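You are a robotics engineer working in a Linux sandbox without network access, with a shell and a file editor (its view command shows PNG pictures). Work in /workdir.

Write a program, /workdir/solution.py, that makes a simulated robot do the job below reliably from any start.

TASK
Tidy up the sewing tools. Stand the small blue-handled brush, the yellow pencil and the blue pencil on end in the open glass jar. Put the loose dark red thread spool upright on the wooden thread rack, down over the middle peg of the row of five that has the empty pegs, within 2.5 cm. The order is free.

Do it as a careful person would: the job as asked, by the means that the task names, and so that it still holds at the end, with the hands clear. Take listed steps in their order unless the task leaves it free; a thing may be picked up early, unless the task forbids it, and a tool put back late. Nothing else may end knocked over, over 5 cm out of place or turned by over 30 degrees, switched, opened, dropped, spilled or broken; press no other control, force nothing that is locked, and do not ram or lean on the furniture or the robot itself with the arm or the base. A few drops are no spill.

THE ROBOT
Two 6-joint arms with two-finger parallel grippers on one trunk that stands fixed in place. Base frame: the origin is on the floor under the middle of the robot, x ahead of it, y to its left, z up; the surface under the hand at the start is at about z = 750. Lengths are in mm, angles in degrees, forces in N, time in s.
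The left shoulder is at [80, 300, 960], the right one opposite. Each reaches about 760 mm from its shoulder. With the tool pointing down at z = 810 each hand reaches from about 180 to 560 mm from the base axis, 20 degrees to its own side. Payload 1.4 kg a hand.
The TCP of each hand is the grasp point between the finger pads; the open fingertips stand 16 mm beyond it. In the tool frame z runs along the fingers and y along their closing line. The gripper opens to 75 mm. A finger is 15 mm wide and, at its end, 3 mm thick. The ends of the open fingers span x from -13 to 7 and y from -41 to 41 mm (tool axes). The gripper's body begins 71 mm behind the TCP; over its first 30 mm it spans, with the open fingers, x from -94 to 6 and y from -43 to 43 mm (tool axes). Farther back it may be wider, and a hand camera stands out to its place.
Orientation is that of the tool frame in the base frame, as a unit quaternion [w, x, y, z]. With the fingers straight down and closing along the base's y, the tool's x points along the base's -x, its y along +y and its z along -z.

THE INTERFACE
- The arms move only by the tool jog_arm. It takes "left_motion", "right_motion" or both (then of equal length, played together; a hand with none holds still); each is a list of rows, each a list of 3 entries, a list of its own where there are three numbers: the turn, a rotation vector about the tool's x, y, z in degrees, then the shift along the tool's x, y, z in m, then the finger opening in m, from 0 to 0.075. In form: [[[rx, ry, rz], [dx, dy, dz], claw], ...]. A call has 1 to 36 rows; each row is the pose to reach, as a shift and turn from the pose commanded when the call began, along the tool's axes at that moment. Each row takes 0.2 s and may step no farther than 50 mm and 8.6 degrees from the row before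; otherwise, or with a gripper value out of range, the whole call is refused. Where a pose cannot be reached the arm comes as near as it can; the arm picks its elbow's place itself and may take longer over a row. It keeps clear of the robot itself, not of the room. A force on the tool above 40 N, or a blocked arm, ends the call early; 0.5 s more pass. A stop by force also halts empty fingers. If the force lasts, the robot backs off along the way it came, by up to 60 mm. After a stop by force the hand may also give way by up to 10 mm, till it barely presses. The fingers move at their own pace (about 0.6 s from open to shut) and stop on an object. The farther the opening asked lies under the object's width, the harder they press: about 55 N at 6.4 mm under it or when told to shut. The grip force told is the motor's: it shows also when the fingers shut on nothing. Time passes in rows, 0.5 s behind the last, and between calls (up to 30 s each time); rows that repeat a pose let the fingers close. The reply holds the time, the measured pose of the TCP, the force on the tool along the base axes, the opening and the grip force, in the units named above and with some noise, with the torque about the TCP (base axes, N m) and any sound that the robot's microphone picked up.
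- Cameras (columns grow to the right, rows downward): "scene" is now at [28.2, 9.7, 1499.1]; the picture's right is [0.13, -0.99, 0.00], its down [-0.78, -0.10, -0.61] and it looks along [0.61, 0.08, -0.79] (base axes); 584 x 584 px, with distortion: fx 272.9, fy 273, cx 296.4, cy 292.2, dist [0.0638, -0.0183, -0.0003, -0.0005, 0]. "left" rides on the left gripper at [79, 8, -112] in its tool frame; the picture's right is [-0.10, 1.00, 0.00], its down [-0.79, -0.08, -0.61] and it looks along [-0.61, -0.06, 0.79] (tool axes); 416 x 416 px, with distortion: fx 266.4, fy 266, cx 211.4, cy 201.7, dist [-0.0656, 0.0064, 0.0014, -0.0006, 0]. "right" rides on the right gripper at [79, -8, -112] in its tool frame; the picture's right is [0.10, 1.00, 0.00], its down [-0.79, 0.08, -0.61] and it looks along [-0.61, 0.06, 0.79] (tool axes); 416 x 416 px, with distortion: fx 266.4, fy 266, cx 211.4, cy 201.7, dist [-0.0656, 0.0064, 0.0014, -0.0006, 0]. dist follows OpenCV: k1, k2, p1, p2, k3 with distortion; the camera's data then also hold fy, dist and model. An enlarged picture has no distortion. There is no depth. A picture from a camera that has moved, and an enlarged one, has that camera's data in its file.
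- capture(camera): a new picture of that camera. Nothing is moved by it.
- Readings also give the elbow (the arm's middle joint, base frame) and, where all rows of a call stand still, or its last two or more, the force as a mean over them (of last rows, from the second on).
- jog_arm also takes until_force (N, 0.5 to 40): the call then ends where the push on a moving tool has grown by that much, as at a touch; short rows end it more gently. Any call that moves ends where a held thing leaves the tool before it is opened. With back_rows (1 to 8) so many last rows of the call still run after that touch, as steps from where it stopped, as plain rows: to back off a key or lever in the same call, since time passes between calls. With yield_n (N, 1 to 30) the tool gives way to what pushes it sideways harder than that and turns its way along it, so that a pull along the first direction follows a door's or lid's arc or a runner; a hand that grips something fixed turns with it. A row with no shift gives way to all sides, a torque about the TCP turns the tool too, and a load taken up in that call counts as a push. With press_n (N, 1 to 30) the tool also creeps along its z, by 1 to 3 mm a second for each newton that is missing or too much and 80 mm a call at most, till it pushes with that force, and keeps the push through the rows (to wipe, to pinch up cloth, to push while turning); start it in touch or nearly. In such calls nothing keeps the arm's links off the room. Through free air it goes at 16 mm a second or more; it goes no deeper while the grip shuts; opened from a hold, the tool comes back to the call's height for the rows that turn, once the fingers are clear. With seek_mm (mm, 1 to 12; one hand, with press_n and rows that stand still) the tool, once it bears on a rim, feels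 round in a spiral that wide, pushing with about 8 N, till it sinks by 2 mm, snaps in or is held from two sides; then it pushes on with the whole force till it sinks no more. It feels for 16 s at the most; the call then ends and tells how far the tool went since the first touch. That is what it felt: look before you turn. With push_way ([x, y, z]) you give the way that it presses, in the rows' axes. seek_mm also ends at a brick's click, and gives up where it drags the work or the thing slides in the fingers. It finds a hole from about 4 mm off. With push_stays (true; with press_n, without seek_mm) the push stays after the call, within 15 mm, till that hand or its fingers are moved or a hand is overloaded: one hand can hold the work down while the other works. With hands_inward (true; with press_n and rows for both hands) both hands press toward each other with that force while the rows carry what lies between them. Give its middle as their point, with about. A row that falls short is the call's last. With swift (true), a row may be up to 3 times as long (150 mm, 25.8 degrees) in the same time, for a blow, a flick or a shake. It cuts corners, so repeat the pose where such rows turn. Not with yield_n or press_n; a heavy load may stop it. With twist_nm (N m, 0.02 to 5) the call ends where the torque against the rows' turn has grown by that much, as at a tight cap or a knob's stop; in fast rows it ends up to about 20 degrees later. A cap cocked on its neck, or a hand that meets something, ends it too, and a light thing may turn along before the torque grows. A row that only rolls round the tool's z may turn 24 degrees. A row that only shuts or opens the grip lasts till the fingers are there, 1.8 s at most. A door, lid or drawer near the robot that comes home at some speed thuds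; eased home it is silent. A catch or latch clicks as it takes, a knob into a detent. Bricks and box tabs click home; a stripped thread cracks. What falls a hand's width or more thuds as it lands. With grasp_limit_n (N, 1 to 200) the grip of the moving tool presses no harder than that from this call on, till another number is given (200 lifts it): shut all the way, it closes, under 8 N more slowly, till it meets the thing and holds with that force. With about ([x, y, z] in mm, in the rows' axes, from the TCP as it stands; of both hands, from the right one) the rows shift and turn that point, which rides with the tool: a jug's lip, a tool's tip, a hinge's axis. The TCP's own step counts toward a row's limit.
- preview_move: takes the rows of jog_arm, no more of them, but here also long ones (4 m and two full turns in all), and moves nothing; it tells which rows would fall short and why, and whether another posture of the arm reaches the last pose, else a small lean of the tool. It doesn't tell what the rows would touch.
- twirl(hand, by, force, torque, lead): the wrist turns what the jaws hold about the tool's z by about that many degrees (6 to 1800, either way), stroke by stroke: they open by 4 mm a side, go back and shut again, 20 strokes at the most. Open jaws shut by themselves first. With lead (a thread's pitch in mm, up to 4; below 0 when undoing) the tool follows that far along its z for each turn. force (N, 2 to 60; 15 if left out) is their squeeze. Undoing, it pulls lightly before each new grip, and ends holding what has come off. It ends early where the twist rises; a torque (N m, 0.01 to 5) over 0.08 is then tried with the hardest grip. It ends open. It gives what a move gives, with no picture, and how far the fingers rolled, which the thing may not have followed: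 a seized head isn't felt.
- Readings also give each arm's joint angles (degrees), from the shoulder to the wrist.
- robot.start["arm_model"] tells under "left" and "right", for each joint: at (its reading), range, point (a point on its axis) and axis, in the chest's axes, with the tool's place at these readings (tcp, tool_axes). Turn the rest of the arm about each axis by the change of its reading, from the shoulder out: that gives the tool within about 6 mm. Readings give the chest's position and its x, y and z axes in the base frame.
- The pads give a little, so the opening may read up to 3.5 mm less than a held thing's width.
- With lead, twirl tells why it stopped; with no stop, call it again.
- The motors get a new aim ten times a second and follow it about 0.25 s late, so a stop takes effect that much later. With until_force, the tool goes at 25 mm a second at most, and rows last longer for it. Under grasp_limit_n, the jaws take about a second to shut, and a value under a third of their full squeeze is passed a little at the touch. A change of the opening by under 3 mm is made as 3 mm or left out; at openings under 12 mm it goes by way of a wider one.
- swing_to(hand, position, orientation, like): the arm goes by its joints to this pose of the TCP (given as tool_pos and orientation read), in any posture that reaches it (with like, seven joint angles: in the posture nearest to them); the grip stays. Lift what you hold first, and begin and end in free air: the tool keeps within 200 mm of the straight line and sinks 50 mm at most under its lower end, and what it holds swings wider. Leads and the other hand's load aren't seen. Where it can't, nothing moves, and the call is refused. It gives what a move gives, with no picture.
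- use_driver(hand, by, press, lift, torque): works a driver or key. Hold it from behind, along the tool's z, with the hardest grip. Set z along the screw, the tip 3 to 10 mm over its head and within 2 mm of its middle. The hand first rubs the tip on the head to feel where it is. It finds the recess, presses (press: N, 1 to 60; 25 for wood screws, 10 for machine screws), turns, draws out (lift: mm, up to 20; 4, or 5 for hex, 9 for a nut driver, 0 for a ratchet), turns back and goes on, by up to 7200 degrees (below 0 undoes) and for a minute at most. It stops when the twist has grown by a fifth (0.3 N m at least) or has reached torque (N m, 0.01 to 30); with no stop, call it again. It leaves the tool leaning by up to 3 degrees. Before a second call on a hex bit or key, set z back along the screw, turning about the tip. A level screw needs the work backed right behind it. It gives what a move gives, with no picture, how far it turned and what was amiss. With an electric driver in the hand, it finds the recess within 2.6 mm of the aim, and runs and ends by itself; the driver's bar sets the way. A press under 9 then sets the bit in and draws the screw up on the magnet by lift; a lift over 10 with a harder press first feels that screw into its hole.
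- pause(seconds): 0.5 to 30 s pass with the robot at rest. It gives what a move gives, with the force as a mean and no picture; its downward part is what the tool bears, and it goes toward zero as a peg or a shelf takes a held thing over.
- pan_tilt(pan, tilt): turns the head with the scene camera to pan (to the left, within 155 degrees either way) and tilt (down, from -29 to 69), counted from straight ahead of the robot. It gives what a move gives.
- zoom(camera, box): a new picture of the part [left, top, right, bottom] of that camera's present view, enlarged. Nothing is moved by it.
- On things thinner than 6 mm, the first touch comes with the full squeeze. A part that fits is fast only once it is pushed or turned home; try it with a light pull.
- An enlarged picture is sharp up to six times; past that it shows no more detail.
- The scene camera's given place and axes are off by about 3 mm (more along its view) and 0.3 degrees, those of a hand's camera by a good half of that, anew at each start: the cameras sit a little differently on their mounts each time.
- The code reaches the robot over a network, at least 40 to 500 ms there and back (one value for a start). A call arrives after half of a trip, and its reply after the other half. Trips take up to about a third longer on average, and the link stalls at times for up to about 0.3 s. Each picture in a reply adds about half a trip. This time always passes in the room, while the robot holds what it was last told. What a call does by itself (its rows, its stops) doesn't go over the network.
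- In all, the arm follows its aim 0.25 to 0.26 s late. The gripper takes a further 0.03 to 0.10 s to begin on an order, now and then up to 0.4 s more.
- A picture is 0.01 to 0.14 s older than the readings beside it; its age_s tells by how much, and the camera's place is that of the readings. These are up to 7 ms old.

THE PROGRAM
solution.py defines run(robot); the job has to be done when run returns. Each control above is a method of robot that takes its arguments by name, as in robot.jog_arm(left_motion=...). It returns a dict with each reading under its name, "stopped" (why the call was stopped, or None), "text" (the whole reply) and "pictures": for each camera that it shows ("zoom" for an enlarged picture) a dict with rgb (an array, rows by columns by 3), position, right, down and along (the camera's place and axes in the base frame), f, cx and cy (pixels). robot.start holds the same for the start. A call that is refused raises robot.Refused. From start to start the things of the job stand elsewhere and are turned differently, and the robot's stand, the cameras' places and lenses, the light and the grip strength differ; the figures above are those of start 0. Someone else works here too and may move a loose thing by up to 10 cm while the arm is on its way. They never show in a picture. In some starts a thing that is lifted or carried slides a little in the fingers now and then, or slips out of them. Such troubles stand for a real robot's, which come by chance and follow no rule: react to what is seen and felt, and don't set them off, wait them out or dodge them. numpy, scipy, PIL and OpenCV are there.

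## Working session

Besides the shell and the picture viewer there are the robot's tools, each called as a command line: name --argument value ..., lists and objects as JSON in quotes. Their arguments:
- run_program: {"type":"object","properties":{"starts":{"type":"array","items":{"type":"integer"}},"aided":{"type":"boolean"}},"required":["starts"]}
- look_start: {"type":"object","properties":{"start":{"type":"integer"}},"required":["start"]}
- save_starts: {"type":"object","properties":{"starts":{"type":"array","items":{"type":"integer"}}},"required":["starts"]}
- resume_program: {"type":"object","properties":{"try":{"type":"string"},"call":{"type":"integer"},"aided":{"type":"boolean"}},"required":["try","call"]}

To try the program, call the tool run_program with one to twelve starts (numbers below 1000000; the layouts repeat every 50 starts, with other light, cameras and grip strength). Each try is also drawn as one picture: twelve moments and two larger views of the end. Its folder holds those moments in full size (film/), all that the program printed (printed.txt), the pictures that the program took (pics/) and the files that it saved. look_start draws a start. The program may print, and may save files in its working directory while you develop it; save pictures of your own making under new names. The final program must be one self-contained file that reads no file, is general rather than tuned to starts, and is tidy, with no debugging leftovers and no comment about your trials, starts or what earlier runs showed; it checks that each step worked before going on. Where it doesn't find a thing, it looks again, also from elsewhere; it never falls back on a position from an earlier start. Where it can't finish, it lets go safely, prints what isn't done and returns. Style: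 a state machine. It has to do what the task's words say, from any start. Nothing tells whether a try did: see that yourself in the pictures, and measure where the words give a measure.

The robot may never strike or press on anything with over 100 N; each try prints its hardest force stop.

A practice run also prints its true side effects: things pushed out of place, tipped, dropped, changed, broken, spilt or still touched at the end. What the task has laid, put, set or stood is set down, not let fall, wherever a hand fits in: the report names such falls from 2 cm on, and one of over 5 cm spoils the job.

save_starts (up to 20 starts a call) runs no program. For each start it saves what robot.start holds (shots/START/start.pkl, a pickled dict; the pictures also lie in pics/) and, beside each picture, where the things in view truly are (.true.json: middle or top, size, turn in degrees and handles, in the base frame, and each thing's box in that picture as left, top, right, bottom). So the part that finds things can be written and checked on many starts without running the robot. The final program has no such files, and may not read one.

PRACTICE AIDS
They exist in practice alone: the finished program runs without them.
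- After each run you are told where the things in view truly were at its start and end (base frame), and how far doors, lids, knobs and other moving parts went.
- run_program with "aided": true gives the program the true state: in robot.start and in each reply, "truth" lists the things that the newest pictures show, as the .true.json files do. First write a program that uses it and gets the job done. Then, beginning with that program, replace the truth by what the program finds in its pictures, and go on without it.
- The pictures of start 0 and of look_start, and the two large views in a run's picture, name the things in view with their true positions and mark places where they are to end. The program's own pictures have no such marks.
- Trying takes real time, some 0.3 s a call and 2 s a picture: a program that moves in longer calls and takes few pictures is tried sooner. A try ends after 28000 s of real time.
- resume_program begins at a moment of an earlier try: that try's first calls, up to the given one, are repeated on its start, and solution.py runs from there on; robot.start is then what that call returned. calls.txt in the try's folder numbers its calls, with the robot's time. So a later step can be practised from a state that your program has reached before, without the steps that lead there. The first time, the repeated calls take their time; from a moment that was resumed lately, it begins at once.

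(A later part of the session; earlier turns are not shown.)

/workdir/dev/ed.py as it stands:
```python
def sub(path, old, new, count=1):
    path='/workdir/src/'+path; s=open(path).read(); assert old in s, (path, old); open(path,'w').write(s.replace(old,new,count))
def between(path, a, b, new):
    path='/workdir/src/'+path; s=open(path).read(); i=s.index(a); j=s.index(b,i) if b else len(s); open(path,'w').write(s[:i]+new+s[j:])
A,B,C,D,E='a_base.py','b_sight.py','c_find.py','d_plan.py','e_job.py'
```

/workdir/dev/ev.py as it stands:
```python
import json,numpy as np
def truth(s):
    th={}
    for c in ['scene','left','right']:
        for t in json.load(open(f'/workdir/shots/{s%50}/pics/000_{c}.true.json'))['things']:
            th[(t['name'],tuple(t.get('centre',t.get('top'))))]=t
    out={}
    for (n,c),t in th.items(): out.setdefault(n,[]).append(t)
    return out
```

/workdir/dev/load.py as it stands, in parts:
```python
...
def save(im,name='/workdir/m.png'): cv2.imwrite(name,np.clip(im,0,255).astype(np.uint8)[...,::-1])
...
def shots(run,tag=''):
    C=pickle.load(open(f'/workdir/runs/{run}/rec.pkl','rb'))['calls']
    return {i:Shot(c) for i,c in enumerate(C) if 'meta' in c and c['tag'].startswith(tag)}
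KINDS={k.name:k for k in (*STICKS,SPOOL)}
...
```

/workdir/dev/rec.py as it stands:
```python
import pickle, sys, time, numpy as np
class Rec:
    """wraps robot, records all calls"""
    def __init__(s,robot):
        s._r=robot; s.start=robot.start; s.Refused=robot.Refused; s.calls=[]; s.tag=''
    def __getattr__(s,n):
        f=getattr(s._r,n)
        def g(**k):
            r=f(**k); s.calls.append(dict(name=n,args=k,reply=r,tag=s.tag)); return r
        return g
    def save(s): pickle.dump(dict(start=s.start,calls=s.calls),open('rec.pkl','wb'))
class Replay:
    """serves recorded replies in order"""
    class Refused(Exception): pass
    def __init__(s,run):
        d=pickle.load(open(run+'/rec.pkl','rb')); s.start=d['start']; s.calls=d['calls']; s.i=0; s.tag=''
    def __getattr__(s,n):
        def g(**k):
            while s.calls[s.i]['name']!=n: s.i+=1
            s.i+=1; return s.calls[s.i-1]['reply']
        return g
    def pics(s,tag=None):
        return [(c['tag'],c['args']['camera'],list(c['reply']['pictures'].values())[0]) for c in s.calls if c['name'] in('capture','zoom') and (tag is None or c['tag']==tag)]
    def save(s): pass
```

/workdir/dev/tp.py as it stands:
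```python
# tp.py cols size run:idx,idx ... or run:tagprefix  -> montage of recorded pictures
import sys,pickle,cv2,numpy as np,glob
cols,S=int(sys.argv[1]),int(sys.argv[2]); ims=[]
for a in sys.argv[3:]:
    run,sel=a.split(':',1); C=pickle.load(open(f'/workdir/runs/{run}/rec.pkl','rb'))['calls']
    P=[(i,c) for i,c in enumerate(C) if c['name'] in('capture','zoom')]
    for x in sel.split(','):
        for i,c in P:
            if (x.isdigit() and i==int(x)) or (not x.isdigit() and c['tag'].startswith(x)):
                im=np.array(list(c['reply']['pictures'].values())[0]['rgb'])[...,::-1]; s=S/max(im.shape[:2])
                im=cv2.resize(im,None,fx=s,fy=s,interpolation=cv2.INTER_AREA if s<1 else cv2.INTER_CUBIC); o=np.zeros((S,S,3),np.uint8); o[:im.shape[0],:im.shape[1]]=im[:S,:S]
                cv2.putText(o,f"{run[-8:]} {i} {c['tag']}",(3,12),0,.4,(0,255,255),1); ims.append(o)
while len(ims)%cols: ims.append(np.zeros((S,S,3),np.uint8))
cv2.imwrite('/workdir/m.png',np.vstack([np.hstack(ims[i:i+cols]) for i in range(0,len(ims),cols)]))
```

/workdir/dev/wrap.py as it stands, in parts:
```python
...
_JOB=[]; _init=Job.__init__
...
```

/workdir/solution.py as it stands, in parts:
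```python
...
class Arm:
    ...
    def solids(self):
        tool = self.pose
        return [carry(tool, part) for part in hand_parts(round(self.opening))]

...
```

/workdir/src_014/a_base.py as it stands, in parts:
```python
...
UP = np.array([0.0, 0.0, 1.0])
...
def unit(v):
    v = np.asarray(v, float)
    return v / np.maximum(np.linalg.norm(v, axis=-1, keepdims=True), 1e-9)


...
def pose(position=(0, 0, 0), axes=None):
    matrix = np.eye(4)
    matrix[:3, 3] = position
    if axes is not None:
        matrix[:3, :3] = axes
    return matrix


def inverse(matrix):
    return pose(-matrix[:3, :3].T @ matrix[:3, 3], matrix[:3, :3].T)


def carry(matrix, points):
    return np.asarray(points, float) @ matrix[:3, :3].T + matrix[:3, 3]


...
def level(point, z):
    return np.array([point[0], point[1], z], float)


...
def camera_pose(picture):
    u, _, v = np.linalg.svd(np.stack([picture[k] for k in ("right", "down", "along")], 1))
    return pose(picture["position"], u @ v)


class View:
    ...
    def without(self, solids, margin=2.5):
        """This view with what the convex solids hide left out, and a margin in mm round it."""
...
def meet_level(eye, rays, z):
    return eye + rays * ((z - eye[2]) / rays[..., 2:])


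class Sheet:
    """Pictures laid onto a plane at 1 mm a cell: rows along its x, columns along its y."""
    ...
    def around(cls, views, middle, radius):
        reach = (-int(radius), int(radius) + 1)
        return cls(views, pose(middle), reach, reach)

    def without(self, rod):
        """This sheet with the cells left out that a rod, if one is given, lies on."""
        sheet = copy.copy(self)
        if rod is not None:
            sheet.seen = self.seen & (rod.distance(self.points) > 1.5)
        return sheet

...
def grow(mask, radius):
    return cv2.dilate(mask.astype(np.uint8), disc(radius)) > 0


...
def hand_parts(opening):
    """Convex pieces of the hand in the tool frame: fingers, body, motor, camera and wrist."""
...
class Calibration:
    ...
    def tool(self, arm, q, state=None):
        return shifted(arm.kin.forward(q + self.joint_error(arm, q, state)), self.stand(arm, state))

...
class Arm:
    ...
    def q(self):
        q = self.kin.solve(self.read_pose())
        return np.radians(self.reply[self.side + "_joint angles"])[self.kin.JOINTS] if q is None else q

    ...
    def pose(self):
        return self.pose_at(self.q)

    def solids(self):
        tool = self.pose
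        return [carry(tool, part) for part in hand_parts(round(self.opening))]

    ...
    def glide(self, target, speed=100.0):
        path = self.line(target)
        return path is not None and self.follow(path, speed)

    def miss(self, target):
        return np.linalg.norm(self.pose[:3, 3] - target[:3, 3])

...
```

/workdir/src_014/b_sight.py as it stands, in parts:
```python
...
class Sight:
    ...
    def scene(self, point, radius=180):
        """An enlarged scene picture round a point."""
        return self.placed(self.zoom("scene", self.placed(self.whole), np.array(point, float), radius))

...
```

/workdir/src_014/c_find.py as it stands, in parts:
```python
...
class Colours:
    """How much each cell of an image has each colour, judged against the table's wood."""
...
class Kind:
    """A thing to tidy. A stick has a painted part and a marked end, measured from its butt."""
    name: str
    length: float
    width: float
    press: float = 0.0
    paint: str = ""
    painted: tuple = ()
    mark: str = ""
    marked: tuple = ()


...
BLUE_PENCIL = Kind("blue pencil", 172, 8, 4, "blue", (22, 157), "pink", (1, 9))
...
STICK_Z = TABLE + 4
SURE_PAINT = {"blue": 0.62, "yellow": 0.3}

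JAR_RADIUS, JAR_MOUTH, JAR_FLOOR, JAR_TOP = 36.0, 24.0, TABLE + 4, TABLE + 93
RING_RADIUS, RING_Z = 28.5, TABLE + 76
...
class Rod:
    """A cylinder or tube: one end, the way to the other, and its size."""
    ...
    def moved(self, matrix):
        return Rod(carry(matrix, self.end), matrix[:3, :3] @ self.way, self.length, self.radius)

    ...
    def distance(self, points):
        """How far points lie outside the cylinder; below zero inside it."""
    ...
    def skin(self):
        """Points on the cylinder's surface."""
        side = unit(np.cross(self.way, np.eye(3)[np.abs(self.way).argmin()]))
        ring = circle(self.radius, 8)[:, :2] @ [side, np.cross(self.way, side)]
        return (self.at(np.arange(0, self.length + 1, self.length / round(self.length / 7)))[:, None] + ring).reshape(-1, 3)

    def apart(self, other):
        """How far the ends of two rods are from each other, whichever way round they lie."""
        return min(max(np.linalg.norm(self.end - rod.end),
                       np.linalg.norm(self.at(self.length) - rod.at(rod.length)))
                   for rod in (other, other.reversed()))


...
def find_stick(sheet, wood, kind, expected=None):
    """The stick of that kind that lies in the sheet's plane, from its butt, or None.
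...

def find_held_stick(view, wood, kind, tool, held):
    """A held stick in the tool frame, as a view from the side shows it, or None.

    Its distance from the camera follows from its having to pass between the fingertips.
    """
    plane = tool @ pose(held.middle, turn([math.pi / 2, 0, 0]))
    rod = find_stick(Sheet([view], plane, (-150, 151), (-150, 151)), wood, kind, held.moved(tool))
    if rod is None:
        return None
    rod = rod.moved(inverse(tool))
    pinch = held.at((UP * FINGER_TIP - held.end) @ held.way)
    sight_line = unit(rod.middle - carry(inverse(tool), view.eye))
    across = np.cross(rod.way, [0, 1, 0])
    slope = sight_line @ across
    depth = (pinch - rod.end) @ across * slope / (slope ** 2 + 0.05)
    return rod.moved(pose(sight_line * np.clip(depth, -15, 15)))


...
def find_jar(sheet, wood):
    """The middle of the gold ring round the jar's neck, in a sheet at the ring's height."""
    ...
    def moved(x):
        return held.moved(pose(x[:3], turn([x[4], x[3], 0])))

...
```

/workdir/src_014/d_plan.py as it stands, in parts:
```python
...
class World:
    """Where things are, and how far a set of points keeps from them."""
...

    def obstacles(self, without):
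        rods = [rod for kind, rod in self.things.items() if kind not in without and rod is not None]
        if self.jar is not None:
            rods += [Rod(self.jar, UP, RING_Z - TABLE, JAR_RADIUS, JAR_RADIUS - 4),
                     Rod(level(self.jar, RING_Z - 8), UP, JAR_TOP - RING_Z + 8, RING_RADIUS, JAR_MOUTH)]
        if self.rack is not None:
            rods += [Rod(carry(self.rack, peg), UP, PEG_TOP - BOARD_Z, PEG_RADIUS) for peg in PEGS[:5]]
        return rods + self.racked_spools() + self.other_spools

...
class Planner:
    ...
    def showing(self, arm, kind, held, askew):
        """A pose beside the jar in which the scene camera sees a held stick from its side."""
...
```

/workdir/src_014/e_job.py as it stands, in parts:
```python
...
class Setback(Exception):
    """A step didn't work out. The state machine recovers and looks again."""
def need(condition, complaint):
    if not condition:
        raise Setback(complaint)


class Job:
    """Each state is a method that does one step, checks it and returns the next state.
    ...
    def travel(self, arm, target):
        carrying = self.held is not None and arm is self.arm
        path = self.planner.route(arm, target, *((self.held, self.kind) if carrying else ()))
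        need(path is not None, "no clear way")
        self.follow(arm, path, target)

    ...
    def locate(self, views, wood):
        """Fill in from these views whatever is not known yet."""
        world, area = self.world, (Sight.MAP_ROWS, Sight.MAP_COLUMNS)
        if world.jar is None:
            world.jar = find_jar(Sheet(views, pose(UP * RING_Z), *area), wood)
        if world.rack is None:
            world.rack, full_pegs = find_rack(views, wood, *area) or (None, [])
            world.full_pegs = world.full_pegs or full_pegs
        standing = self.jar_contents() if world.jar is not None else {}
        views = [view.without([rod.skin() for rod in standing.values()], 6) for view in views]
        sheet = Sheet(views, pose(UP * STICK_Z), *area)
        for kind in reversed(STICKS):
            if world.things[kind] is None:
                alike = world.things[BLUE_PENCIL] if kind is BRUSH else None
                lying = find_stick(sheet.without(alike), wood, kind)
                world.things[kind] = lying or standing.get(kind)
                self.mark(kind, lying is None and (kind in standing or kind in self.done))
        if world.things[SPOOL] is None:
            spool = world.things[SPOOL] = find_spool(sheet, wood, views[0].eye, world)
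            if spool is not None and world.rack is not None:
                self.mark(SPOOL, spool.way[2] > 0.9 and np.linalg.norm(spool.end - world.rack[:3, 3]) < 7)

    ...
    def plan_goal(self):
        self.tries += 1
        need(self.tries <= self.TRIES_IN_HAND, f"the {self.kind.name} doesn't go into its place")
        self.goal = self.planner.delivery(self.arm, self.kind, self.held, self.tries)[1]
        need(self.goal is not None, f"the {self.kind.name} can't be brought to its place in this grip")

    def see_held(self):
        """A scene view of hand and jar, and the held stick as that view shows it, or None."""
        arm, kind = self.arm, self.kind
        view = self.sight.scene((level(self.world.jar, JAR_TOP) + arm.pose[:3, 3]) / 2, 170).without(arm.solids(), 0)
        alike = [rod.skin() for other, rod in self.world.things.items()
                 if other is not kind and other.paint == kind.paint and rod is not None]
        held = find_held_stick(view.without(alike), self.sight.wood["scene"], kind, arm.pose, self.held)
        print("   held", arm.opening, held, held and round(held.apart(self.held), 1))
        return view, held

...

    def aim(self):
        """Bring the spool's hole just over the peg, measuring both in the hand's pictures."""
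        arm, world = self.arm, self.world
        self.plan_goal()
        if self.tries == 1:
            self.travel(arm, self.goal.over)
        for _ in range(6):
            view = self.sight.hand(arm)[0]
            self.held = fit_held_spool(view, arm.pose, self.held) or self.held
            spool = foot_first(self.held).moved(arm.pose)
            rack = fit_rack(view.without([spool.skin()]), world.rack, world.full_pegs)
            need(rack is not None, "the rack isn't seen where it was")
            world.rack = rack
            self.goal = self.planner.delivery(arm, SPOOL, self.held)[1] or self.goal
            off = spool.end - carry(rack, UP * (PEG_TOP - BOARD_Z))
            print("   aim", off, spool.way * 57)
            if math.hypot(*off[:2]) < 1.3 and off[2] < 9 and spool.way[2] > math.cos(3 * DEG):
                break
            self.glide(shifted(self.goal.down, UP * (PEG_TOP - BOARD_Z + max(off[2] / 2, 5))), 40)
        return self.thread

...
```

View /workdir/m.png

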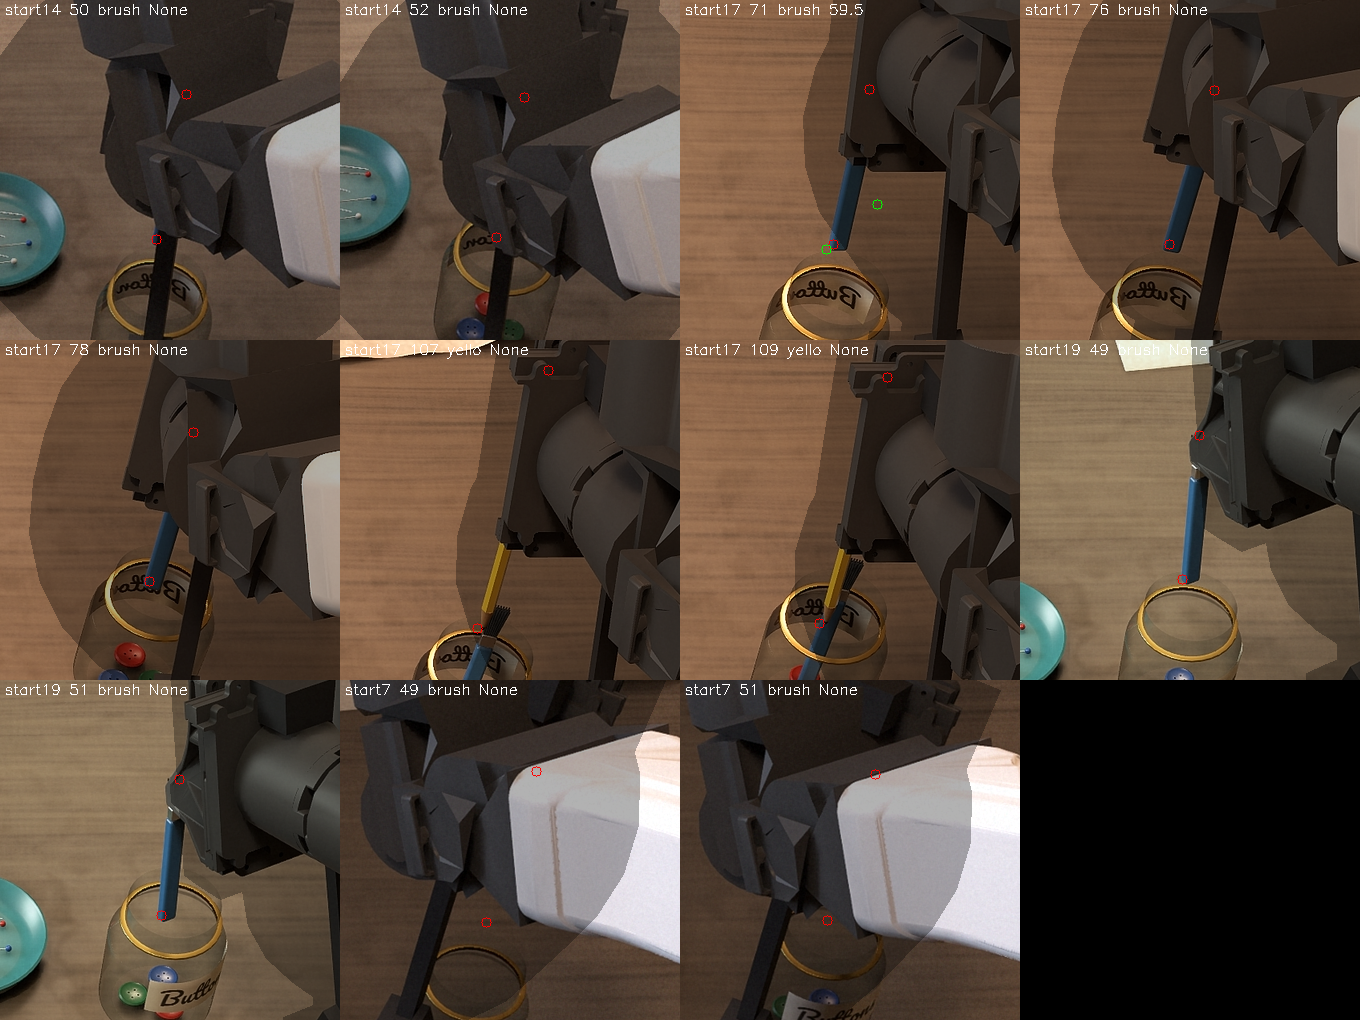

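```bash
cd /workdir && for r in runs/013_start12 runs/014_start12 runs/014_start19 runs/014_start23 runs/014_start20 runs/014_start24; do echo == $r; grep -E "\] (show|release)|   held [0-9]|gripped" $r/out.txt | cut -c1-90; done; cat runs/014_start12/printed.txt | head -20
```

```text
== runs/013_start12
   gripped 9.0
[46] show brush
[53] release brush
   gripped 5.4
[75] show yellow pencil
[82] release yellow pencil
   gripped 5.7
   gripped 0.0
   gripped 5.7
[227] show blue pencil
[235] release blue pencil
   gripped 27.9
[265] release spool
== runs/014_start12
   gripped 9.0
[46] show brush
   held 9.0 Rod([87.3  2.5 40.8] [-95.1   0.  -31. ]) 5.3
   held 9.0 Rod([87.9  4.7 37. ] [-96.5   0.  -26.3]) 4.4
   held 9.0 Rod([86.2  7.6 38.6] [-96.1   0.  -27.5]) 5.7
[55] release brush
   gripped 5.4
[77] show yellow pencil
   held 5.4 Rod([117.    5.9  45.6] [-96.3  -0.  -27. ]) 8.6
   held 5.4 Rod([115.8   5.1  41.1] [-97.1  -0.  -23.8]) 4.8
   held 5.4 Rod([116.6   6.3  43.4] [-96.8  -0.  -25.3]) 2.3
[86] release yellow pencil
   gripped 6.6
[106] show blue pencil
   held 6.6 Rod([-27.1   7.1   0.3] [89.8  0.  44.1]) 7.5
   held 6.6 Rod([ 65.1   4.4 -65.1] [30.1  0.  95.4]) 113.1
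[112] show blue pencil
   held 6.6 Rod([-27.8   6.3  -0.2] [89.7  0.  44.2]) 1.2
   held 6.6 None None
   held 6.6 None None
[121] release blue pencil
   gripped 27.9
[152] release spool
== runs/014_start19
   gripped 8.9
[46] show brush
   held 8.9 Rod([89.8  4.4 40.9] [-95.4  -0.  -30.1]) 6.8
   held 8.9 None None
   held 8.9 None None
[55] release brush
   gripped 6.2
   gripped 5.9
[97] show yellow pencil
   held 5.9 Rod([124.4   4.8  46.9] [-96.4  -0.  -26.5]) 5.2
   held 5.9 Rod([124.    2.7  43.3] [-97.   -0.  -24.2]) 4.2
   held 5.9 Rod([124.    4.3  45. ] [-96.8  -0.  -25.3]) 2.0
[106] release yellow pencil
   gripped 5.4
[126] show blue pencil
   held 5.7 Rod([-43.1   6.3   0.9] [96.4 -0.  26.7]) 6.6
   held 5.7 Rod([-40.5   3.8   1.4] [96.5  0.  26.4]) 3.8
   held 5.7 Rod([-39.3   4.7   0.5] [95.6  0.  29.3]) 4.9
[136] release blue pencil
   gripped 27.8
[165] release spool
== runs/014_start23
   gripped 8.8
   gripped 9.0
[67] show brush
   held 9.0 Rod([-8.1  5.9 10.2] [95.4  0.  30. ]) 7.8
   held 9.0 Rod([-6.3  2.   9.9] [94.5 -0.  32.7]) 4.6
   held 9.0 Rod([-3.5  2.8 10.7] [92.7  0.  37.5]) 8.8
[77] release brush
   gripped 5.9
   gripped 5.6
[119] show yellow pencil
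   held 5.4 Rod([124.7   6.6  47. ] [-96.4   0.  -26.4]) 6.9
   held 5.4 Rod([124.4   3.7  46.8] [-96.4  -0.  -26.6]) 3.0
   held 5.4 Rod([123.9   7.2  46. ] [-96.6  -0.  -25.7]) 1.4
[128] release yellow pencil
   gripped 5.6
[148] show blue pencil
   held 5.6 Rod([128.3   6.3  23.8] [-99.6   0.   -9. ]) 6.5
   held 5.6 Rod([128.8   3.6  25.1] [-99.5  -0.  -10.3]) 3.0
   held 5.6 Rod([127.7   7.1  23.4] [-99.6   0.   -8.7]) 1.1
[157] release blue pencil
   gripped 27.8
[184] release spool
== runs/014_start20
   gripped 9.0
[47] show brush
   held 9.0 Rod([84.8  4.5 40.6] [-95.   -0.  -31.4]) 7.2
   held 9.0 None None
   held 9.0 None None
[57] release brush
   gripped 5.8
[77] show yellow pencil
   held 5.8 Rod([127.1   6.7   0.8] [-99.6  -0.    9.1]) 6.9
   held 5.8 Rod([123.5   6.3  -8.4] [-98.6   0.   16.5]) 9.8
   held 5.8 Rod([129.7   5.8   1.9] [-99.7  -0.    8. ]) 3.0
[86] release yellow pencil
   gripped 5.8
[107] show blue pencil
   held 5.8 Rod([-46.9   8.9   0.2] [96.2  0.  27.3]) 10.7
   held 5.4 Rod([-46.2   6.6   1.8] [97.1  0.  24. ]) 5.1
   held 5.4 Rod([-45.    7.9   1.4] [96.6  0.  25.8]) 3.1
[117] release blue pencil
   gripped 28.1
[152] release spool
== runs/014_start24
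   gripped 9.0
[46] show brush
   held 9.0 Rod([-10.    7.1  10.5] [97.  -0.  24.1]) 7.4
   held 9.0 None None
   held 9.0 None None
[55] release brush
   gripped 5.5
[75] show yellow pencil
   held 5.5 Rod([124.6   5.1  47.2] [-96.4  -0.  -26.7]) 6.9
   held 5.5 Rod([124.3   2.4  45.1] [-96.7  -0.  -25.5]) 3.4
   held 5.5 Rod([123.2   5.1  46.3] [-96.5   0.  -26.3]) 1.6
[84] release yellow pencil
   gripped 6.0
[104] show blue pencil
   held 6.0 Rod([-44.5   5.7   8.4] [99.6 -0.   8.4]) 5.8
   held 6.0 Rod([-44.2   4.8   9.2] [99.8  0.   6.3]) 3.0
   held 6.0 Rod([-46.9   8.5   9.9] [99.8  0.   5.7]) 4.6
[113] release blue pencil
   gripped 27.8
[148] release spool
```

```bash
cd /workdir && python3 - <<'EOF'
exec(open('dev/ed.py').read())
import re
for f in (C,E):
    p='/workdir/src/'+f; s=open(p).read(); s=re.sub(r'\n *print\("   [^\n]*','',s); open(p,'w').write(s)
sub(E,'''                lying = find_stick(sheet.without(alike), wood, kind)
''','''                lying = find_stick(sheet.without(alike), wood, kind)
                if lying is not None and kind in standing and world.behind_jar(lying.middle, views[0].eye):
                    lying = None
''')
sub(D,'''    def obstacles(self, without):''','''    def behind_jar(self, point, eye):
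        """Whether what the eye sees at that point may be a stick that stands in the jar."""
        return Rod(self.jar, UP, BLUE_PENCIL.length, 60).distance(np.linspace(point, eye, 200)).min() < 0

    def obstacles(self, without):''')
between(E,'    def see_held(self):','    def aim(self):','''    def see_at_jar(self):
        """The held stick and the jar as the scene camera shows them; None for what it doesn't."""
        arm, kind, jar, wood = self.arm, self.kind, self.world.jar, self.sight.wood["scene"]
        view = self.sight.scene((level(jar, JAR_TOP) + arm.pose[:3, 3]) / 2, 170)
        alike = [rod.skin() for other, rod in self.world.things.items()
                 if other is not kind and other.paint == kind.paint and rod is not None]
        stick_view = view.without(arm.solids(), 0)
        stick_view.cover[grow(getattr(Colours(view.rgb, wood), kind.paint) > 0.5, 12)] = 0
        return (find_held_stick(stick_view.without(alike), wood, kind, arm.pose, self.held),
                find_jar(Sheet.around([view], level(jar, RING_Z), 140), wood))

    def unchanged(self):
        """Whether nothing shows that the stick has slid or the jar has been moved."""
        held, jar = self.see_at_jar()
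        return ((held is None or held.apart(self.held) < 14)
                and (jar is None or math.dist(jar, self.world.jar) < 8))

    def show(self):
        """Beside the jar, see how the stick sits in the fingers and where the jar is now."""
        for askew in (45, 62, 32):
            beside = self.planner.showing(self.arm, self.kind, self.held, askew)
            if beside is None:
                continue
            self.travel(self.arm, beside)
            held, jar = self.see_at_jar()
            if held is not None and jar is not None:
                need(math.dist(jar, self.world.jar) < 8, "the jar has been moved")
                self.world.jar, self.held = jar, held
                return self.insert
        raise Setback(f"the jar and the {self.kind.name} in the fingers aren't both seen")

    def insert(self):
        """Lower the stick through the jar's mouth, in steps that show if it slides or meets anything."""
        self.plan_goal()
        over, down = self.goal.over, self.goal.down
        self.travel(self.arm, over)
        for part in (0.3, 0.55, 0.8, 1.0):
            target = over + part * (down - over)
            safe = part > 0.6 or self.tries > 3 or self.unchanged()
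            if safe:
                self.glide(target, 60)
            if not safe or self.arm.miss(target) > (8 if part < 1 else 12):
                self.glide(over, 60)
                return self.show
        return self.release

''')
sub(C,'''    """A thing to tidy. A stick has a painted part and a marked end, measured from its butt."""''',
'''    """A thing to tidy. A stick has a painted part and a marked end, measured from its butt.

    To get round a thin thing, the fingertips are sent below the table's top by press.
    """''')
sub(C,'''SURE_PAINT = {"blue": 0.62, "yellow": 0.3}''','''SURE_PAINT = {"blue": 0.62, "yellow": 0.3}  # least share of a stick's body that shows its paint''')
EOF
cat >> dev/wrap.py <<'EOF'
def _say(owner,name,text):
    f=getattr(owner,name) if owner else globals()[name]
    def g(*a,**k):
        r=f(*a,**k); t=text(r,*a)
        if t: print('  ',*t)
        return r
    setattr(owner,name,g) if owner else globals().__setitem__(name,g)
_say(Job,'see_at_jar',lambda r,j:('held',j.arm.opening,r[0],r[0] and round(r[0].apart(j.held),1),'jar',None if r[1] is None else round(math.dist(r[1],j.world.jar),1)))
_say(Arm,'grip',lambda r,a,o:o==0 and ('gripped',a.opening))
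_say(None,'find_stick',lambda r,s,w,k,e=None:e is not None and abs(e.way[2])<.01 and ('confirm',r and round(r.apart(e),1)))
_say(None,'fit_held_spool',lambda r,v,t,h:('spool held',r,r and round(r.apart(h),1)))
_say(None,'fit_rack',lambda r,v,k,p:('rack',None if r is None else (r-k)[:3,3]))
_say(Job,'glide',lambda r,j,t,*a:j.arm.miss(t)>5 and ('miss',j.arm.pose[:3,3]-t[:3,3],j.arm.reply[j.arm.side+'_force']))
EOF
cat > dev/t_over.py <<'EOF'
exec(open('/workdir/dev/load.py').read())
import os
for run in sorted(glob.glob('/workdir/runs/'+sys.argv[1])):
    run=os.path.basename(run); out=[]
    S={**shots(run,'insert'),**shots(run,'show')}
    for i,s in sorted(S.items()):
        kind=KINDS[s.kind]; J=type('J',(),{})(); J.kind=kind; J.held=s.held
        J.arm=type('A',(),dict(pose=s.tool,solids=lambda _:[carry(s.tool,p) for p in hand_parts(round(s.opening))]))()
        J.world=World(); J.world.jar=s.jar; J.world.things={KINDS[k]:r for k,r in s.things.items()}
        J.sight=type('S',(),dict(wood=s.wood,scene=lambda *a:s.view))()
        h,jar=Job.see_at_jar(J)
        out.append(('|' if s.tag[0]=='s' else '')+f"{'-' if h is None else round(h.apart(s.held))}/{'-' if jar is None else round(math.dist(jar,s.jar))}")
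    print(run,*out)
EOF
python3 dev/t_over.py '014*'
```

```text
014_start12 |5/0 4/0 6/0 |9/0 4/0 2/0 |7/0 -/0 |1/0 -/0 -/0
014_start14 |6/0 -/0 -/0 |5/1 5/0 6/0 |6/0 3/0 3/0
014_start15 |6/1 -/0 -/0 |2/2 1/0 3/0 |7/0 3/0 1/0
014_start17 |9/0 -/0 |1/0 -/1 -/1 |4/0 -/0 -/0 |8/0 4/0 1/0
014_start18 |12/1 25/0 |2/0 22/0 |1/0 11/0 -/0 |11/7 -/- -/- |10/1 4/0 22/0 |0/0 -/1 3/1
014_start19 |7/1 -/0 -/0 |5/0 3/0 3/0 |7/1 3/0 3/0
014_start20 |7/0 -/0 -/0 |7/1 6/0 3/0 |11/1 5/0 3/1
014_start21 |6/0 8/0 3/0 |2/0 2/0 4/0 |7/1 4/0 3/0
014_start22 |8/0 -/0 -/0 |8/0 4/0 1/0 |9/1 -/0 -/0
014_start23 |7/0 4/0 9/0 |7/1 3/0 1/0 |7/1 3/0 1/0
014_start24 |7/1 -/0 -/0 |7/0 4/0 2/0 |6/0 3/0 3/0
014_start7 |-/0 -/0 -/1 |5/1 2/0 1/0 |6/1 6/0 2/0
```

```bash
cd /workdir && cat > dev/t_over2.py <<'EOF'
exec(open('/workdir/dev/load.py').read())
import os
for run in sorted(glob.glob('/workdir/runs/'+sys.argv[1])):
    run=os.path.basename(run); outs=[[],[]]
    S={**shots(run,'insert'),**shots(run,'show')}
    for i,s in sorted(S.items()):
      for mode,out in enumerate(outs):
        kind=KINDS[s.kind]; wood=s.wood['scene']
        parts=hand_parts(round(s.opening))
        view=s.view.without([carry(s.tool,p) for p in (parts if mode==0 else parts[:-1])],0)
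        alike=[r.skin() for n,r in s.things.items() if n!=kind.name and KINDS[n].paint==kind.paint and r is not None]
        view=view.without(alike)
        e=s.held.moved(s.tool)
        side=unit(np.cross(e.way,view.eye-e.middle))
        plane=pose(e.middle,np.c_[e.way,side,np.cross(e.way,side)])
        h=find_stick(Sheet([view],plane,(-150,151),(-100,101)),wood,kind,e)
        out.append(('|' if s.tag[0]=='s' else '')+f"{'-' if h is None else round(h.apart(e))}")
    print(run,*outs[0],'   //  ',*outs[1])
EOF
python3 dev/t_over2.py '014*'
```

```text
014_start12 |4 4 5 |7 4 1 |6 - |2 - -    //   |4 4 5 |7 4 1 |6 3 |2 - -
014_start14 |5 - - |3 3 3 |5 2 2    //   |5 - - |3 3 3 |5 2 2
014_start15 |5 - - |2 1 3 |6 3 1    //   |5 - - |2 1 3 |6 3 1
014_start17 |7 - |2 - - |4 - - |7 4 1    //   |7 4 |2 4 10 |4 5 60 |7 4 1
014_start18 |10 8 |3 11 |2 7 6 |8 - - |10 1 4 |1 11 3    //   |10 8 |3 11 |2 7 6 |8 - - |10 1 4 |1 11 3
014_start19 |7 3 3 |5 4 3 |6 4 3    //   |7 3 3 |5 4 3 |6 4 3
014_start20 |6 - - |6 6 4 |10 7 6    //   |6 6 6 |6 6 4 |10 7 6
014_start21 |5 5 2 |2 2 4 |6 5 -    //   |5 5 2 |2 2 4 |6 5 -
014_start22 |6 4 1 |8 5 2 |9 - -    //   |6 4 1 |8 5 2 |9 4 5
014_start23 |6 4 2 |6 4 1 |6 4 1    //   |6 4 2 |6 4 1 |6 4 1
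014_start24 |7 - - |8 4 3 |6 4 4    //   |7 - - |8 4 3 |6 4 4
014_start7 |7 - - |5 3 1 |5 3 1    //   |7 - - |5 3 1 |5 3 1
```

```bash
cd /workdir && python3 - <<'EOF'
exec(open('dev/ed.py').read())
between(C,'def find_held_stick(','    if rod is None:\n        return None\n    rod = rod.moved(inverse(tool))','''def find_raised_stick(view, wood, kind, expected, normal):
    """A stick near its expected place, in the plane through that place that is squarest to normal."""
    side = unit(np.cross(normal, expected.way))
    plane = pose(expected.middle, np.c_[expected.way, side, np.cross(expected.way, side)])
    return find_stick(Sheet([view], plane, (-150, 151), (-150, 151)), wood, kind, expected)


def find_held_stick(view, wood, kind, tool, held):
    """A held stick in the tool frame, as a view from the side shows it, or None.

    Its distance from the camera follows from its having to pass between the fingertips.
    """
    rod = find_raised_stick(view, wood, kind, held.moved(tool), tool[:3, 1])
''')
between(E,'    def see_at_jar(self):','    def insert(self):','''    def see_jar(self):
        """The jar, or None, and the scene view of it in which the held stick is to be looked for."""
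        arm, kind, jar = self.arm, self.kind, self.world.jar
        view = self.sight.scene((level(jar, JAR_TOP) + arm.pose[:3, 3]) / 2, 170)
        alike = [rod.skin() for other, rod in self.world.things.items()
                 if other is not kind and other.paint == kind.paint and rod is not None]
        return (find_jar(Sheet.around([view], level(jar, RING_Z), 140), self.sight.wood["scene"]),
                view.without(arm.solids(), 0).without(alike))

    def unchanged(self):
        """Whether nothing shows that the stick has slid or that the jar has been moved."""
        jar, view = self.see_jar()
        expected = self.held.moved(self.arm.pose)
        rod = find_raised_stick(view, self.sight.wood["scene"], self.kind, expected, view.eye - expected.middle)
        return ((rod is None or rod.apart(expected) < 12)
                and (jar is None or math.dist(jar, self.world.jar) < 8))

    def show(self):
        """Beside the jar, see how the stick sits in the fingers and where the jar is now."""
        for askew in (45, 62, 32):
            beside = self.planner.showing(self.arm, self.kind, self.held, askew)
            if beside is None:
                continue
            self.travel(self.arm, beside)
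            jar, view = self.see_jar()
            held = find_held_stick(view, self.sight.wood["scene"], self.kind, self.arm.pose, self.held)
            if held is not None and jar is not None:
                need(math.dist(jar, self.world.jar) < 12, "the jar has been moved")
                self.world.jar, self.held = jar, held
                return self.insert
        raise Setback(f"the jar and the {self.kind.name} in the fingers aren't both seen")

''')
s=open('dev/wrap.py').read()
i=s.index("_say(Job,'see_at_jar'"); j=s.index("\n",i)
s=s[:i]+"""_say(None,'find_held_stick',lambda r,v,w,k,t,h:('held',_JOB[0].arm.opening,r,r and round(r.apart(h),1)))
_say(Job,'unchanged',lambda r,j:not r and ('CHANGED',))"""+s[j:]
open('dev/wrap.py','w').write(s)
EOF
cat > dev/t_over.py <<'EOF'
exec(open('/workdir/dev/load.py').read())
import os
for run in sorted(glob.glob('/workdir/runs/'+sys.argv[1])):
    run=os.path.basename(run); out=[]
    S=shots(run,'show')
    for i,s in sorted(S.items()):
      res=[]
      for n in (None,-1):
        kind=KINDS[s.kind]; J=type('J',(),{})(); J.kind=kind; J.held=s.held
        J.arm=type('A',(),dict(pose=s.tool,solids=lambda _:[carry(s.tool,p) for p in hand_parts(round(s.opening))[:n]]))()
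        J.world=World(); J.world.jar=s.jar; J.world.things={KINDS[k]:r for k,r in s.things.items()}
        J.sight=type('S',(),dict(wood=s.wood,scene=lambda *a:s.view))()
        jar,view=Job.see_jar(J); h=find_held_stick(view,s.wood['scene'],kind,s.tool,s.held)
        res.append('-' if h is None else round(h.apart(s.held)))
      out.append(f"{res[0]},{res[1]}/{'-' if jar is None else round(math.dist(jar,s.jar))}")
    print(run,*out)
EOF
python3 dev/t_over.py '014*'; python3 dev/tp.py 2 600 014_start18:show 2>&1 | tail -1
```

```text
014_start12 5,5/0 9,9/0 7,7/0 2,2/0
014_start14 6,6/0 4,4/1 5,5/0
014_start15 7,7/1 2,2/2 6,6/0
014_start17 9,9/0 1,1/0 5,5/0 8,8/0
014_start18 12,12/1 2,2/0 1,1/0 11,11/7 10,10/1 1,1/0
014_start19 7,7/1 6,6/0 7,7/1
014_start20 7,7/0 7,7/1 10,10/1
014_start21 7,7/0 1,1/0 8,8/1
014_start22 8,8/0 8,8/0 9,9/1
014_start23 7,7/0 7,7/1 7,7/1
014_start24 7,7/1 7,7/0 6,6/0
014_start7 9,9/0 5,5/1 5,5/1
```

```bash
cd /workdir && grep -E "seen|show|release|goal" runs/014_start18/out.txt | cut -c1-170; python3 - <<'EOF'
exec(open('/workdir/dev/load.py').read())
S=shots('014_start18','show'); ids=sorted(S); print(ids)
I=shots('014_start18','insert'); 
t=[S[ids[3]].view.rgb]+[I[i].view.rgb for i in sorted(I) if i>ids[3]][:1]
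save(np.hstack(t))
EOF
```

```text
   seen {'brus': [460, -87, 754], 'yell': [534, -279, 754], 'blue': [501, -121, 754], 'spoo': [545, 256, 778]} jar [ 727.  -212.8  750. ] others 1 pegs 6 done []
[46] show brush
   goal [ 719.4 -216.9  862.6] Rod([ 719.3 -209.8  757. ] [ 7.9  3.7 99.6])
[52] show brush
   goal [ 719.4 -216.8  864.2] Rod([ 719.3 -209.8  757. ] [ 7.9  3.7 99.6])
[57] show brush
   goal [ 725.2 -229.5  863.3] Rod([ 725.1 -222.5  757. ] [ 7.9  3.7 99.6])
[66] release brush
   seen {'brus': [737, -214, 804], 'yell': [534, -280, 754], 'blue': [501, -122, 754], 'spoo': [545, 257, 778]} jar [ 727.8 -213.7  750. ] others 1 pegs 6 done ['brus']
[86] show yellow pencil
   goal [ 718.8 -214.5  865.1] Rod([ 718.3 -204.2  757. ] [ 14.2 -10.   98.5])
[95] release yellow pencil
   seen {'brus': [745, -214, 803], 'yell': [738, -225, 834], 'blue': [505, -122, 754], 'spoo': [549, 260, 778]} jar [ 735.3 -215.7  750. ] others 1 pegs 6 done ['brus', '
[116] show blue pencil
   goal [ 723.1 -236.3  890.3] Rod([ 718.6 -228.5  757. ] [ 6.7  5.6 99.6])
[124] show blue pencil
   goal [ 731.9 -224.9  890. ] Rod([ 720.3 -218.5  757. ] [17.   3.6 98.5])
[133] release blue pencil
   seen {'brus': [756, -218, 807], 'yell': [750, -228, 835], 'blue': [753, -219, 835], 'spoo': [549, 259, 778]} jar [ 735.2 -215.8  750. ] others 1 pegs 6 done ['brus', '
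[164] release spool
   seen {'brus': [753, -218, 807], 'yell': [749, -228, 835], 'blue': [748, -219, 830], 'spoo': [546, 119, 790]} jar [ 734.  -215.3  750. ] others 1 pegs 6 done ['brus', '
[48, 53, 58, 87, 118, 125]
```

View /workdir/m.png

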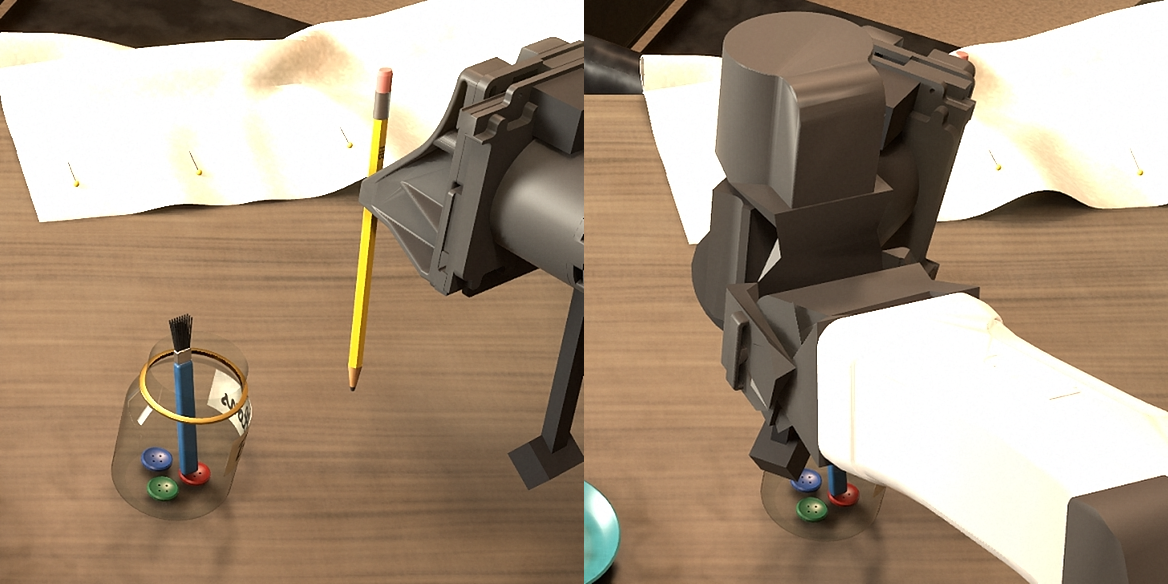

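```bash
cd /workdir && python3 - <<'EOF'
exec(open('/workdir/dev/load.py').read())
import os,json
for run in sorted(glob.glob('/workdir/runs/014*')):
    run=os.path.basename(run); S=shots(run); st=run.split('start')[1]
    out=[];last=None
    for i,s in sorted(S.items()):
        if s.camera=='scene' and s.tag.startswith(('look','show')):
            m=s.view.pose@inverse(camera_pose(s.view.picture)); e=camera_pose(s.view.picture)[:3,3]
            p=np.array([680,-200,750.]); q=meet_level(carry(m,e),m[:3,:3]@(p-e),750)-p
            if last is None or np.linalg.norm(q-last)>1.5: out.append(f"{i}:{q[0]:.0f},{q[1]:.0f}")
            last=q
    print(run,*out)
EOF
ls shots/18 shots/18/pics | head -20; python3 -c "
import json,glob
d=json.load(open(glob.glob('/workdir/shots/18/pics/*scene*.true.json')[0])); 
for t in (d if isinstance(d,list) else d.get('things',d)): print(str(t)[:170])"
```

```text
014_start12 32:3,2
014_start14 32:-11,4
014_start15 32:-9,2
014_start17 32:6,-1
014_start18 32:-15,4 87:-9,1
014_start19 32:-10,2 81:-7,0
014_start20 32:-7,2
014_start21 32:-5,0
014_start22 32:-1,-4
014_start23 32:-7,-6
014_start24 32:-6,1
014_start7 32:3,-2
shots/18:
pics
start.pkl

shots/18/pics:
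000_left.json
000_left.png
000_left.true.json
000_right.json
000_right.png
000_right.true.json
000_scene.json
000_scene.png
000_scene.true.json
{'name': 'lint brush', 'centre': [466.0, -84.0, 753.0], 'size': [102.0, 10.0, 7.0], 'yaw': -85.0, 'tilt': 0, 'foot_top_z': [750.0, 757.0], 'box': [274, 327, 296, 335]}
{'name': 'button jar', 'centre': [734.0, -210.0, 796.0], 'size': [72.0, 72.0, 93.0], 'yaw': 2.0, 'tilt': 0, 'foot_top_z': [750.0, 843.0]}
{'name': 'pencil', 'centre': [508.0, -117.0, 754.0], 'size': [172.0, 8.0, 8.0], 'yaw': -81.0, 'tilt': 0, 'foot_top_z': [750.0, 758.0], 'box': [272, 314, 306, 328]}
{'name': 'pencil', 'centre': [544.0, -279.0, 754.0], 'size': [172.0, 8.0, 8.0], 'yaw': -153.0, 'tilt': 0, 'foot_top_z': [750.0, 758.0]}
{'name': 'thread spool', 'centre': [550.0, 260.0, 778.0], 'size': [29.0, 29.0, 56.0], 'yaw': 90.0, 'tilt': 0, 'foot_top_z': [750.0, 806.0], 'box': [183, 320, 197, 334]}
{'name': 'free thread peg', 'top': [548.0, 120.0, 762.0], 'size': [32.0, 32.0], 'yaw': -90.0}
{'name': 'thread spool', 'centre': [470.0, 500.0, 778.0], 'size': [29.0, 29.0, 56.0], 'yaw': 90.0, 'tilt': 0, 'foot_top_z': [750.0, 806.0], 'box': [98, 356, 118, 372]}
{'name': 'thread spool', 'centre': [592.0, 200.0, 790.0], 'size': [29.0, 29.0, 56.0], 'yaw': 129.0, 'tilt': 0, 'foot_top_z': [762.0, 818.0], 'box': [200, 305, 213, 320]}
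{'name': 'thread spool', 'centre': [592.0, 160.0, 790.0], 'size': [29.0, 29.0, 56.0], 'yaw': 46.0, 'tilt': 0, 'foot_top_z': [762.0, 818.0], 'box': [211, 304, 223, 318]}
{'name': 'thread spool', 'centre': [592.0, 120.0, 790.0], 'size': [29.0, 29.0, 56.0], 'yaw': -161.0, 'tilt': 0, 'foot_top_z': [762.0, 818.0], 'box': [223, 301, 234, 316]}
{'name': 'thread spool', 'centre': [548.0, 40.0, 790.0], 'size': [29.0, 29.0, 56.0], 'yaw': -61.0, 'tilt': 0, 'foot_top_z': [762.0, 818.0], 'box': [245, 307, 256, 322]}
{'name': 'thread stand', 'centre': [570.0, 120.0, 773.0], 'size': [210.0, 90.0, 47.0], 'yaw': -90.0, 'tilt': 0, 'foot_top_z': [750.0, 797.0], 'box': [202, 304, 259, 334]}
{'name': 'thread spool', 'centre': [470.0, 600.0, 778.0], 'size': [29.0, 29.0, 56.0], 'yaw': 90.0, 'tilt': 0, 'foot_top_z': [750.0, 806.0], 'box': [59, 366, 83, 380]}
{'name': 'thread spool', 'centre': [592.0, 80.0, 790.0], 'size': [29.0, 29.0, 56.0], 'yaw': -27.0, 'tilt': 0, 'foot_top_z': [762.0, 818.0], 'box': [234, 300, 244, 314]}
```

```bash
cd /workdir && python3 - <<'EOF'
exec(open('dev/ed.py').read())
sub(A,'''        tool = self.pose
        return [carry(tool, part) for part in hand_parts(round(self.opening))]''','''        """The pieces of the hand where they are now, but for the roomy hull of the wrist."""
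        tool = self.pose
        return [carry(tool, part) for part in hand_parts(round(self.opening))[:-1]]''')
EOF
cat > dev/build.sh <<'EOF'
#!/bin/bash
# build.sh extra...: solution.py = src/*.py + extra
cd /workdir
python3 - <<'PY'
import glob
open('solution.py','w').write('\n\n\n'.join(open(f).read().strip('\n') for f in sorted(glob.glob('src/*.py')))+'\n')
PY
if [ -n "$1" ]; then echo "import sys" >> solution.py; cat "$@" >> solution.py; fi
python3 -c "import ast;ast.parse(open('/workdir/solution.py').read())"
EOF
awk 'length>110 {print FILENAME":"FNR": "$0}' src/*.py
```

```text
src/a_base.py:162:                 cv2.polylines(view.cover, [outline], True, 1, int(1 + 2 * margin * self.focal[0] / depth.mean()))
src/a_base.py:255:     profile = [(FINGER_TIP, -4, 3), (0, -16, 5), (-15, -29, 7), (-30, -42, 12), (-45, -62, 20), (-60, -97, 28)]
src/a_base.py:258:         cuts = [(front, 6.5, side * opening / 2, side * (opening / 2 + thick), z) for z, front, thick in profile]
src/c_find.py:13:         self.blue = (np.maximum(ramp(-red - green, 0.52, 0.8), ramp(-red - green, 0.4, 0.62) * ramp(-light, 0.15, 0.45))
src/c_find.py:93:         return (self.at(np.arange(0, self.length + 1, self.length / round(self.length / 7)))[:, None] + ring).reshape(-1, 3)
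src/c_find.py:356:         line = spool.at(np.linspace(6, 44, 13)) + THREAD_RADIUS * (sine * front + sign * math.sqrt(1 - sine ** 2) * side)
src/c_find.py:395:         x, _ = robust_fit(residual, x, np.zeros(len(x)), np.diag(np.square(spread)), (reach / 2, reach / 4, 0.5))
src/c_find.py:431:     x, agreeing = fit_outline(View(view.picture, view.pose), red, outline, start, [3, 3, 3, 5 * DEG, DEG], 0.25)
src/d_plan.py:115:         for pitch, reach, spare, lying in itertools.product(pitches, reaches, (24, 13), (rod, rod.reversed())):
src/d_plan.py:138:         for yaw, lean, (ahead, left) in itertools.product((25, 40, 12, 55, 0, 70, -15, -35), (10, 15, 5), feet):
src/d_plan.py:142:             visit = Visit(arm, shifted(down, rod.way * (JAR_TOP - JAR_FLOOR + 22)), down, round(kind.width + 10))
src/d_plan.py:171:         return choose(self.peg_visits(arm, held) if kind is SPOOL else self.jar_visits(arm, kind, held, attempt))
src/e_job.py:175:         tops = spool_tops(Sheet(views, pose(UP * (TABLE + SPOOL_LENGTH)), Sight.MAP_ROWS, Sight.MAP_COLUMNS), wood)
src/e_job.py:285:         rod = find_raised_stick(view, self.sight.wood["scene"], self.kind, expected, view.eye - expected.middle)
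```

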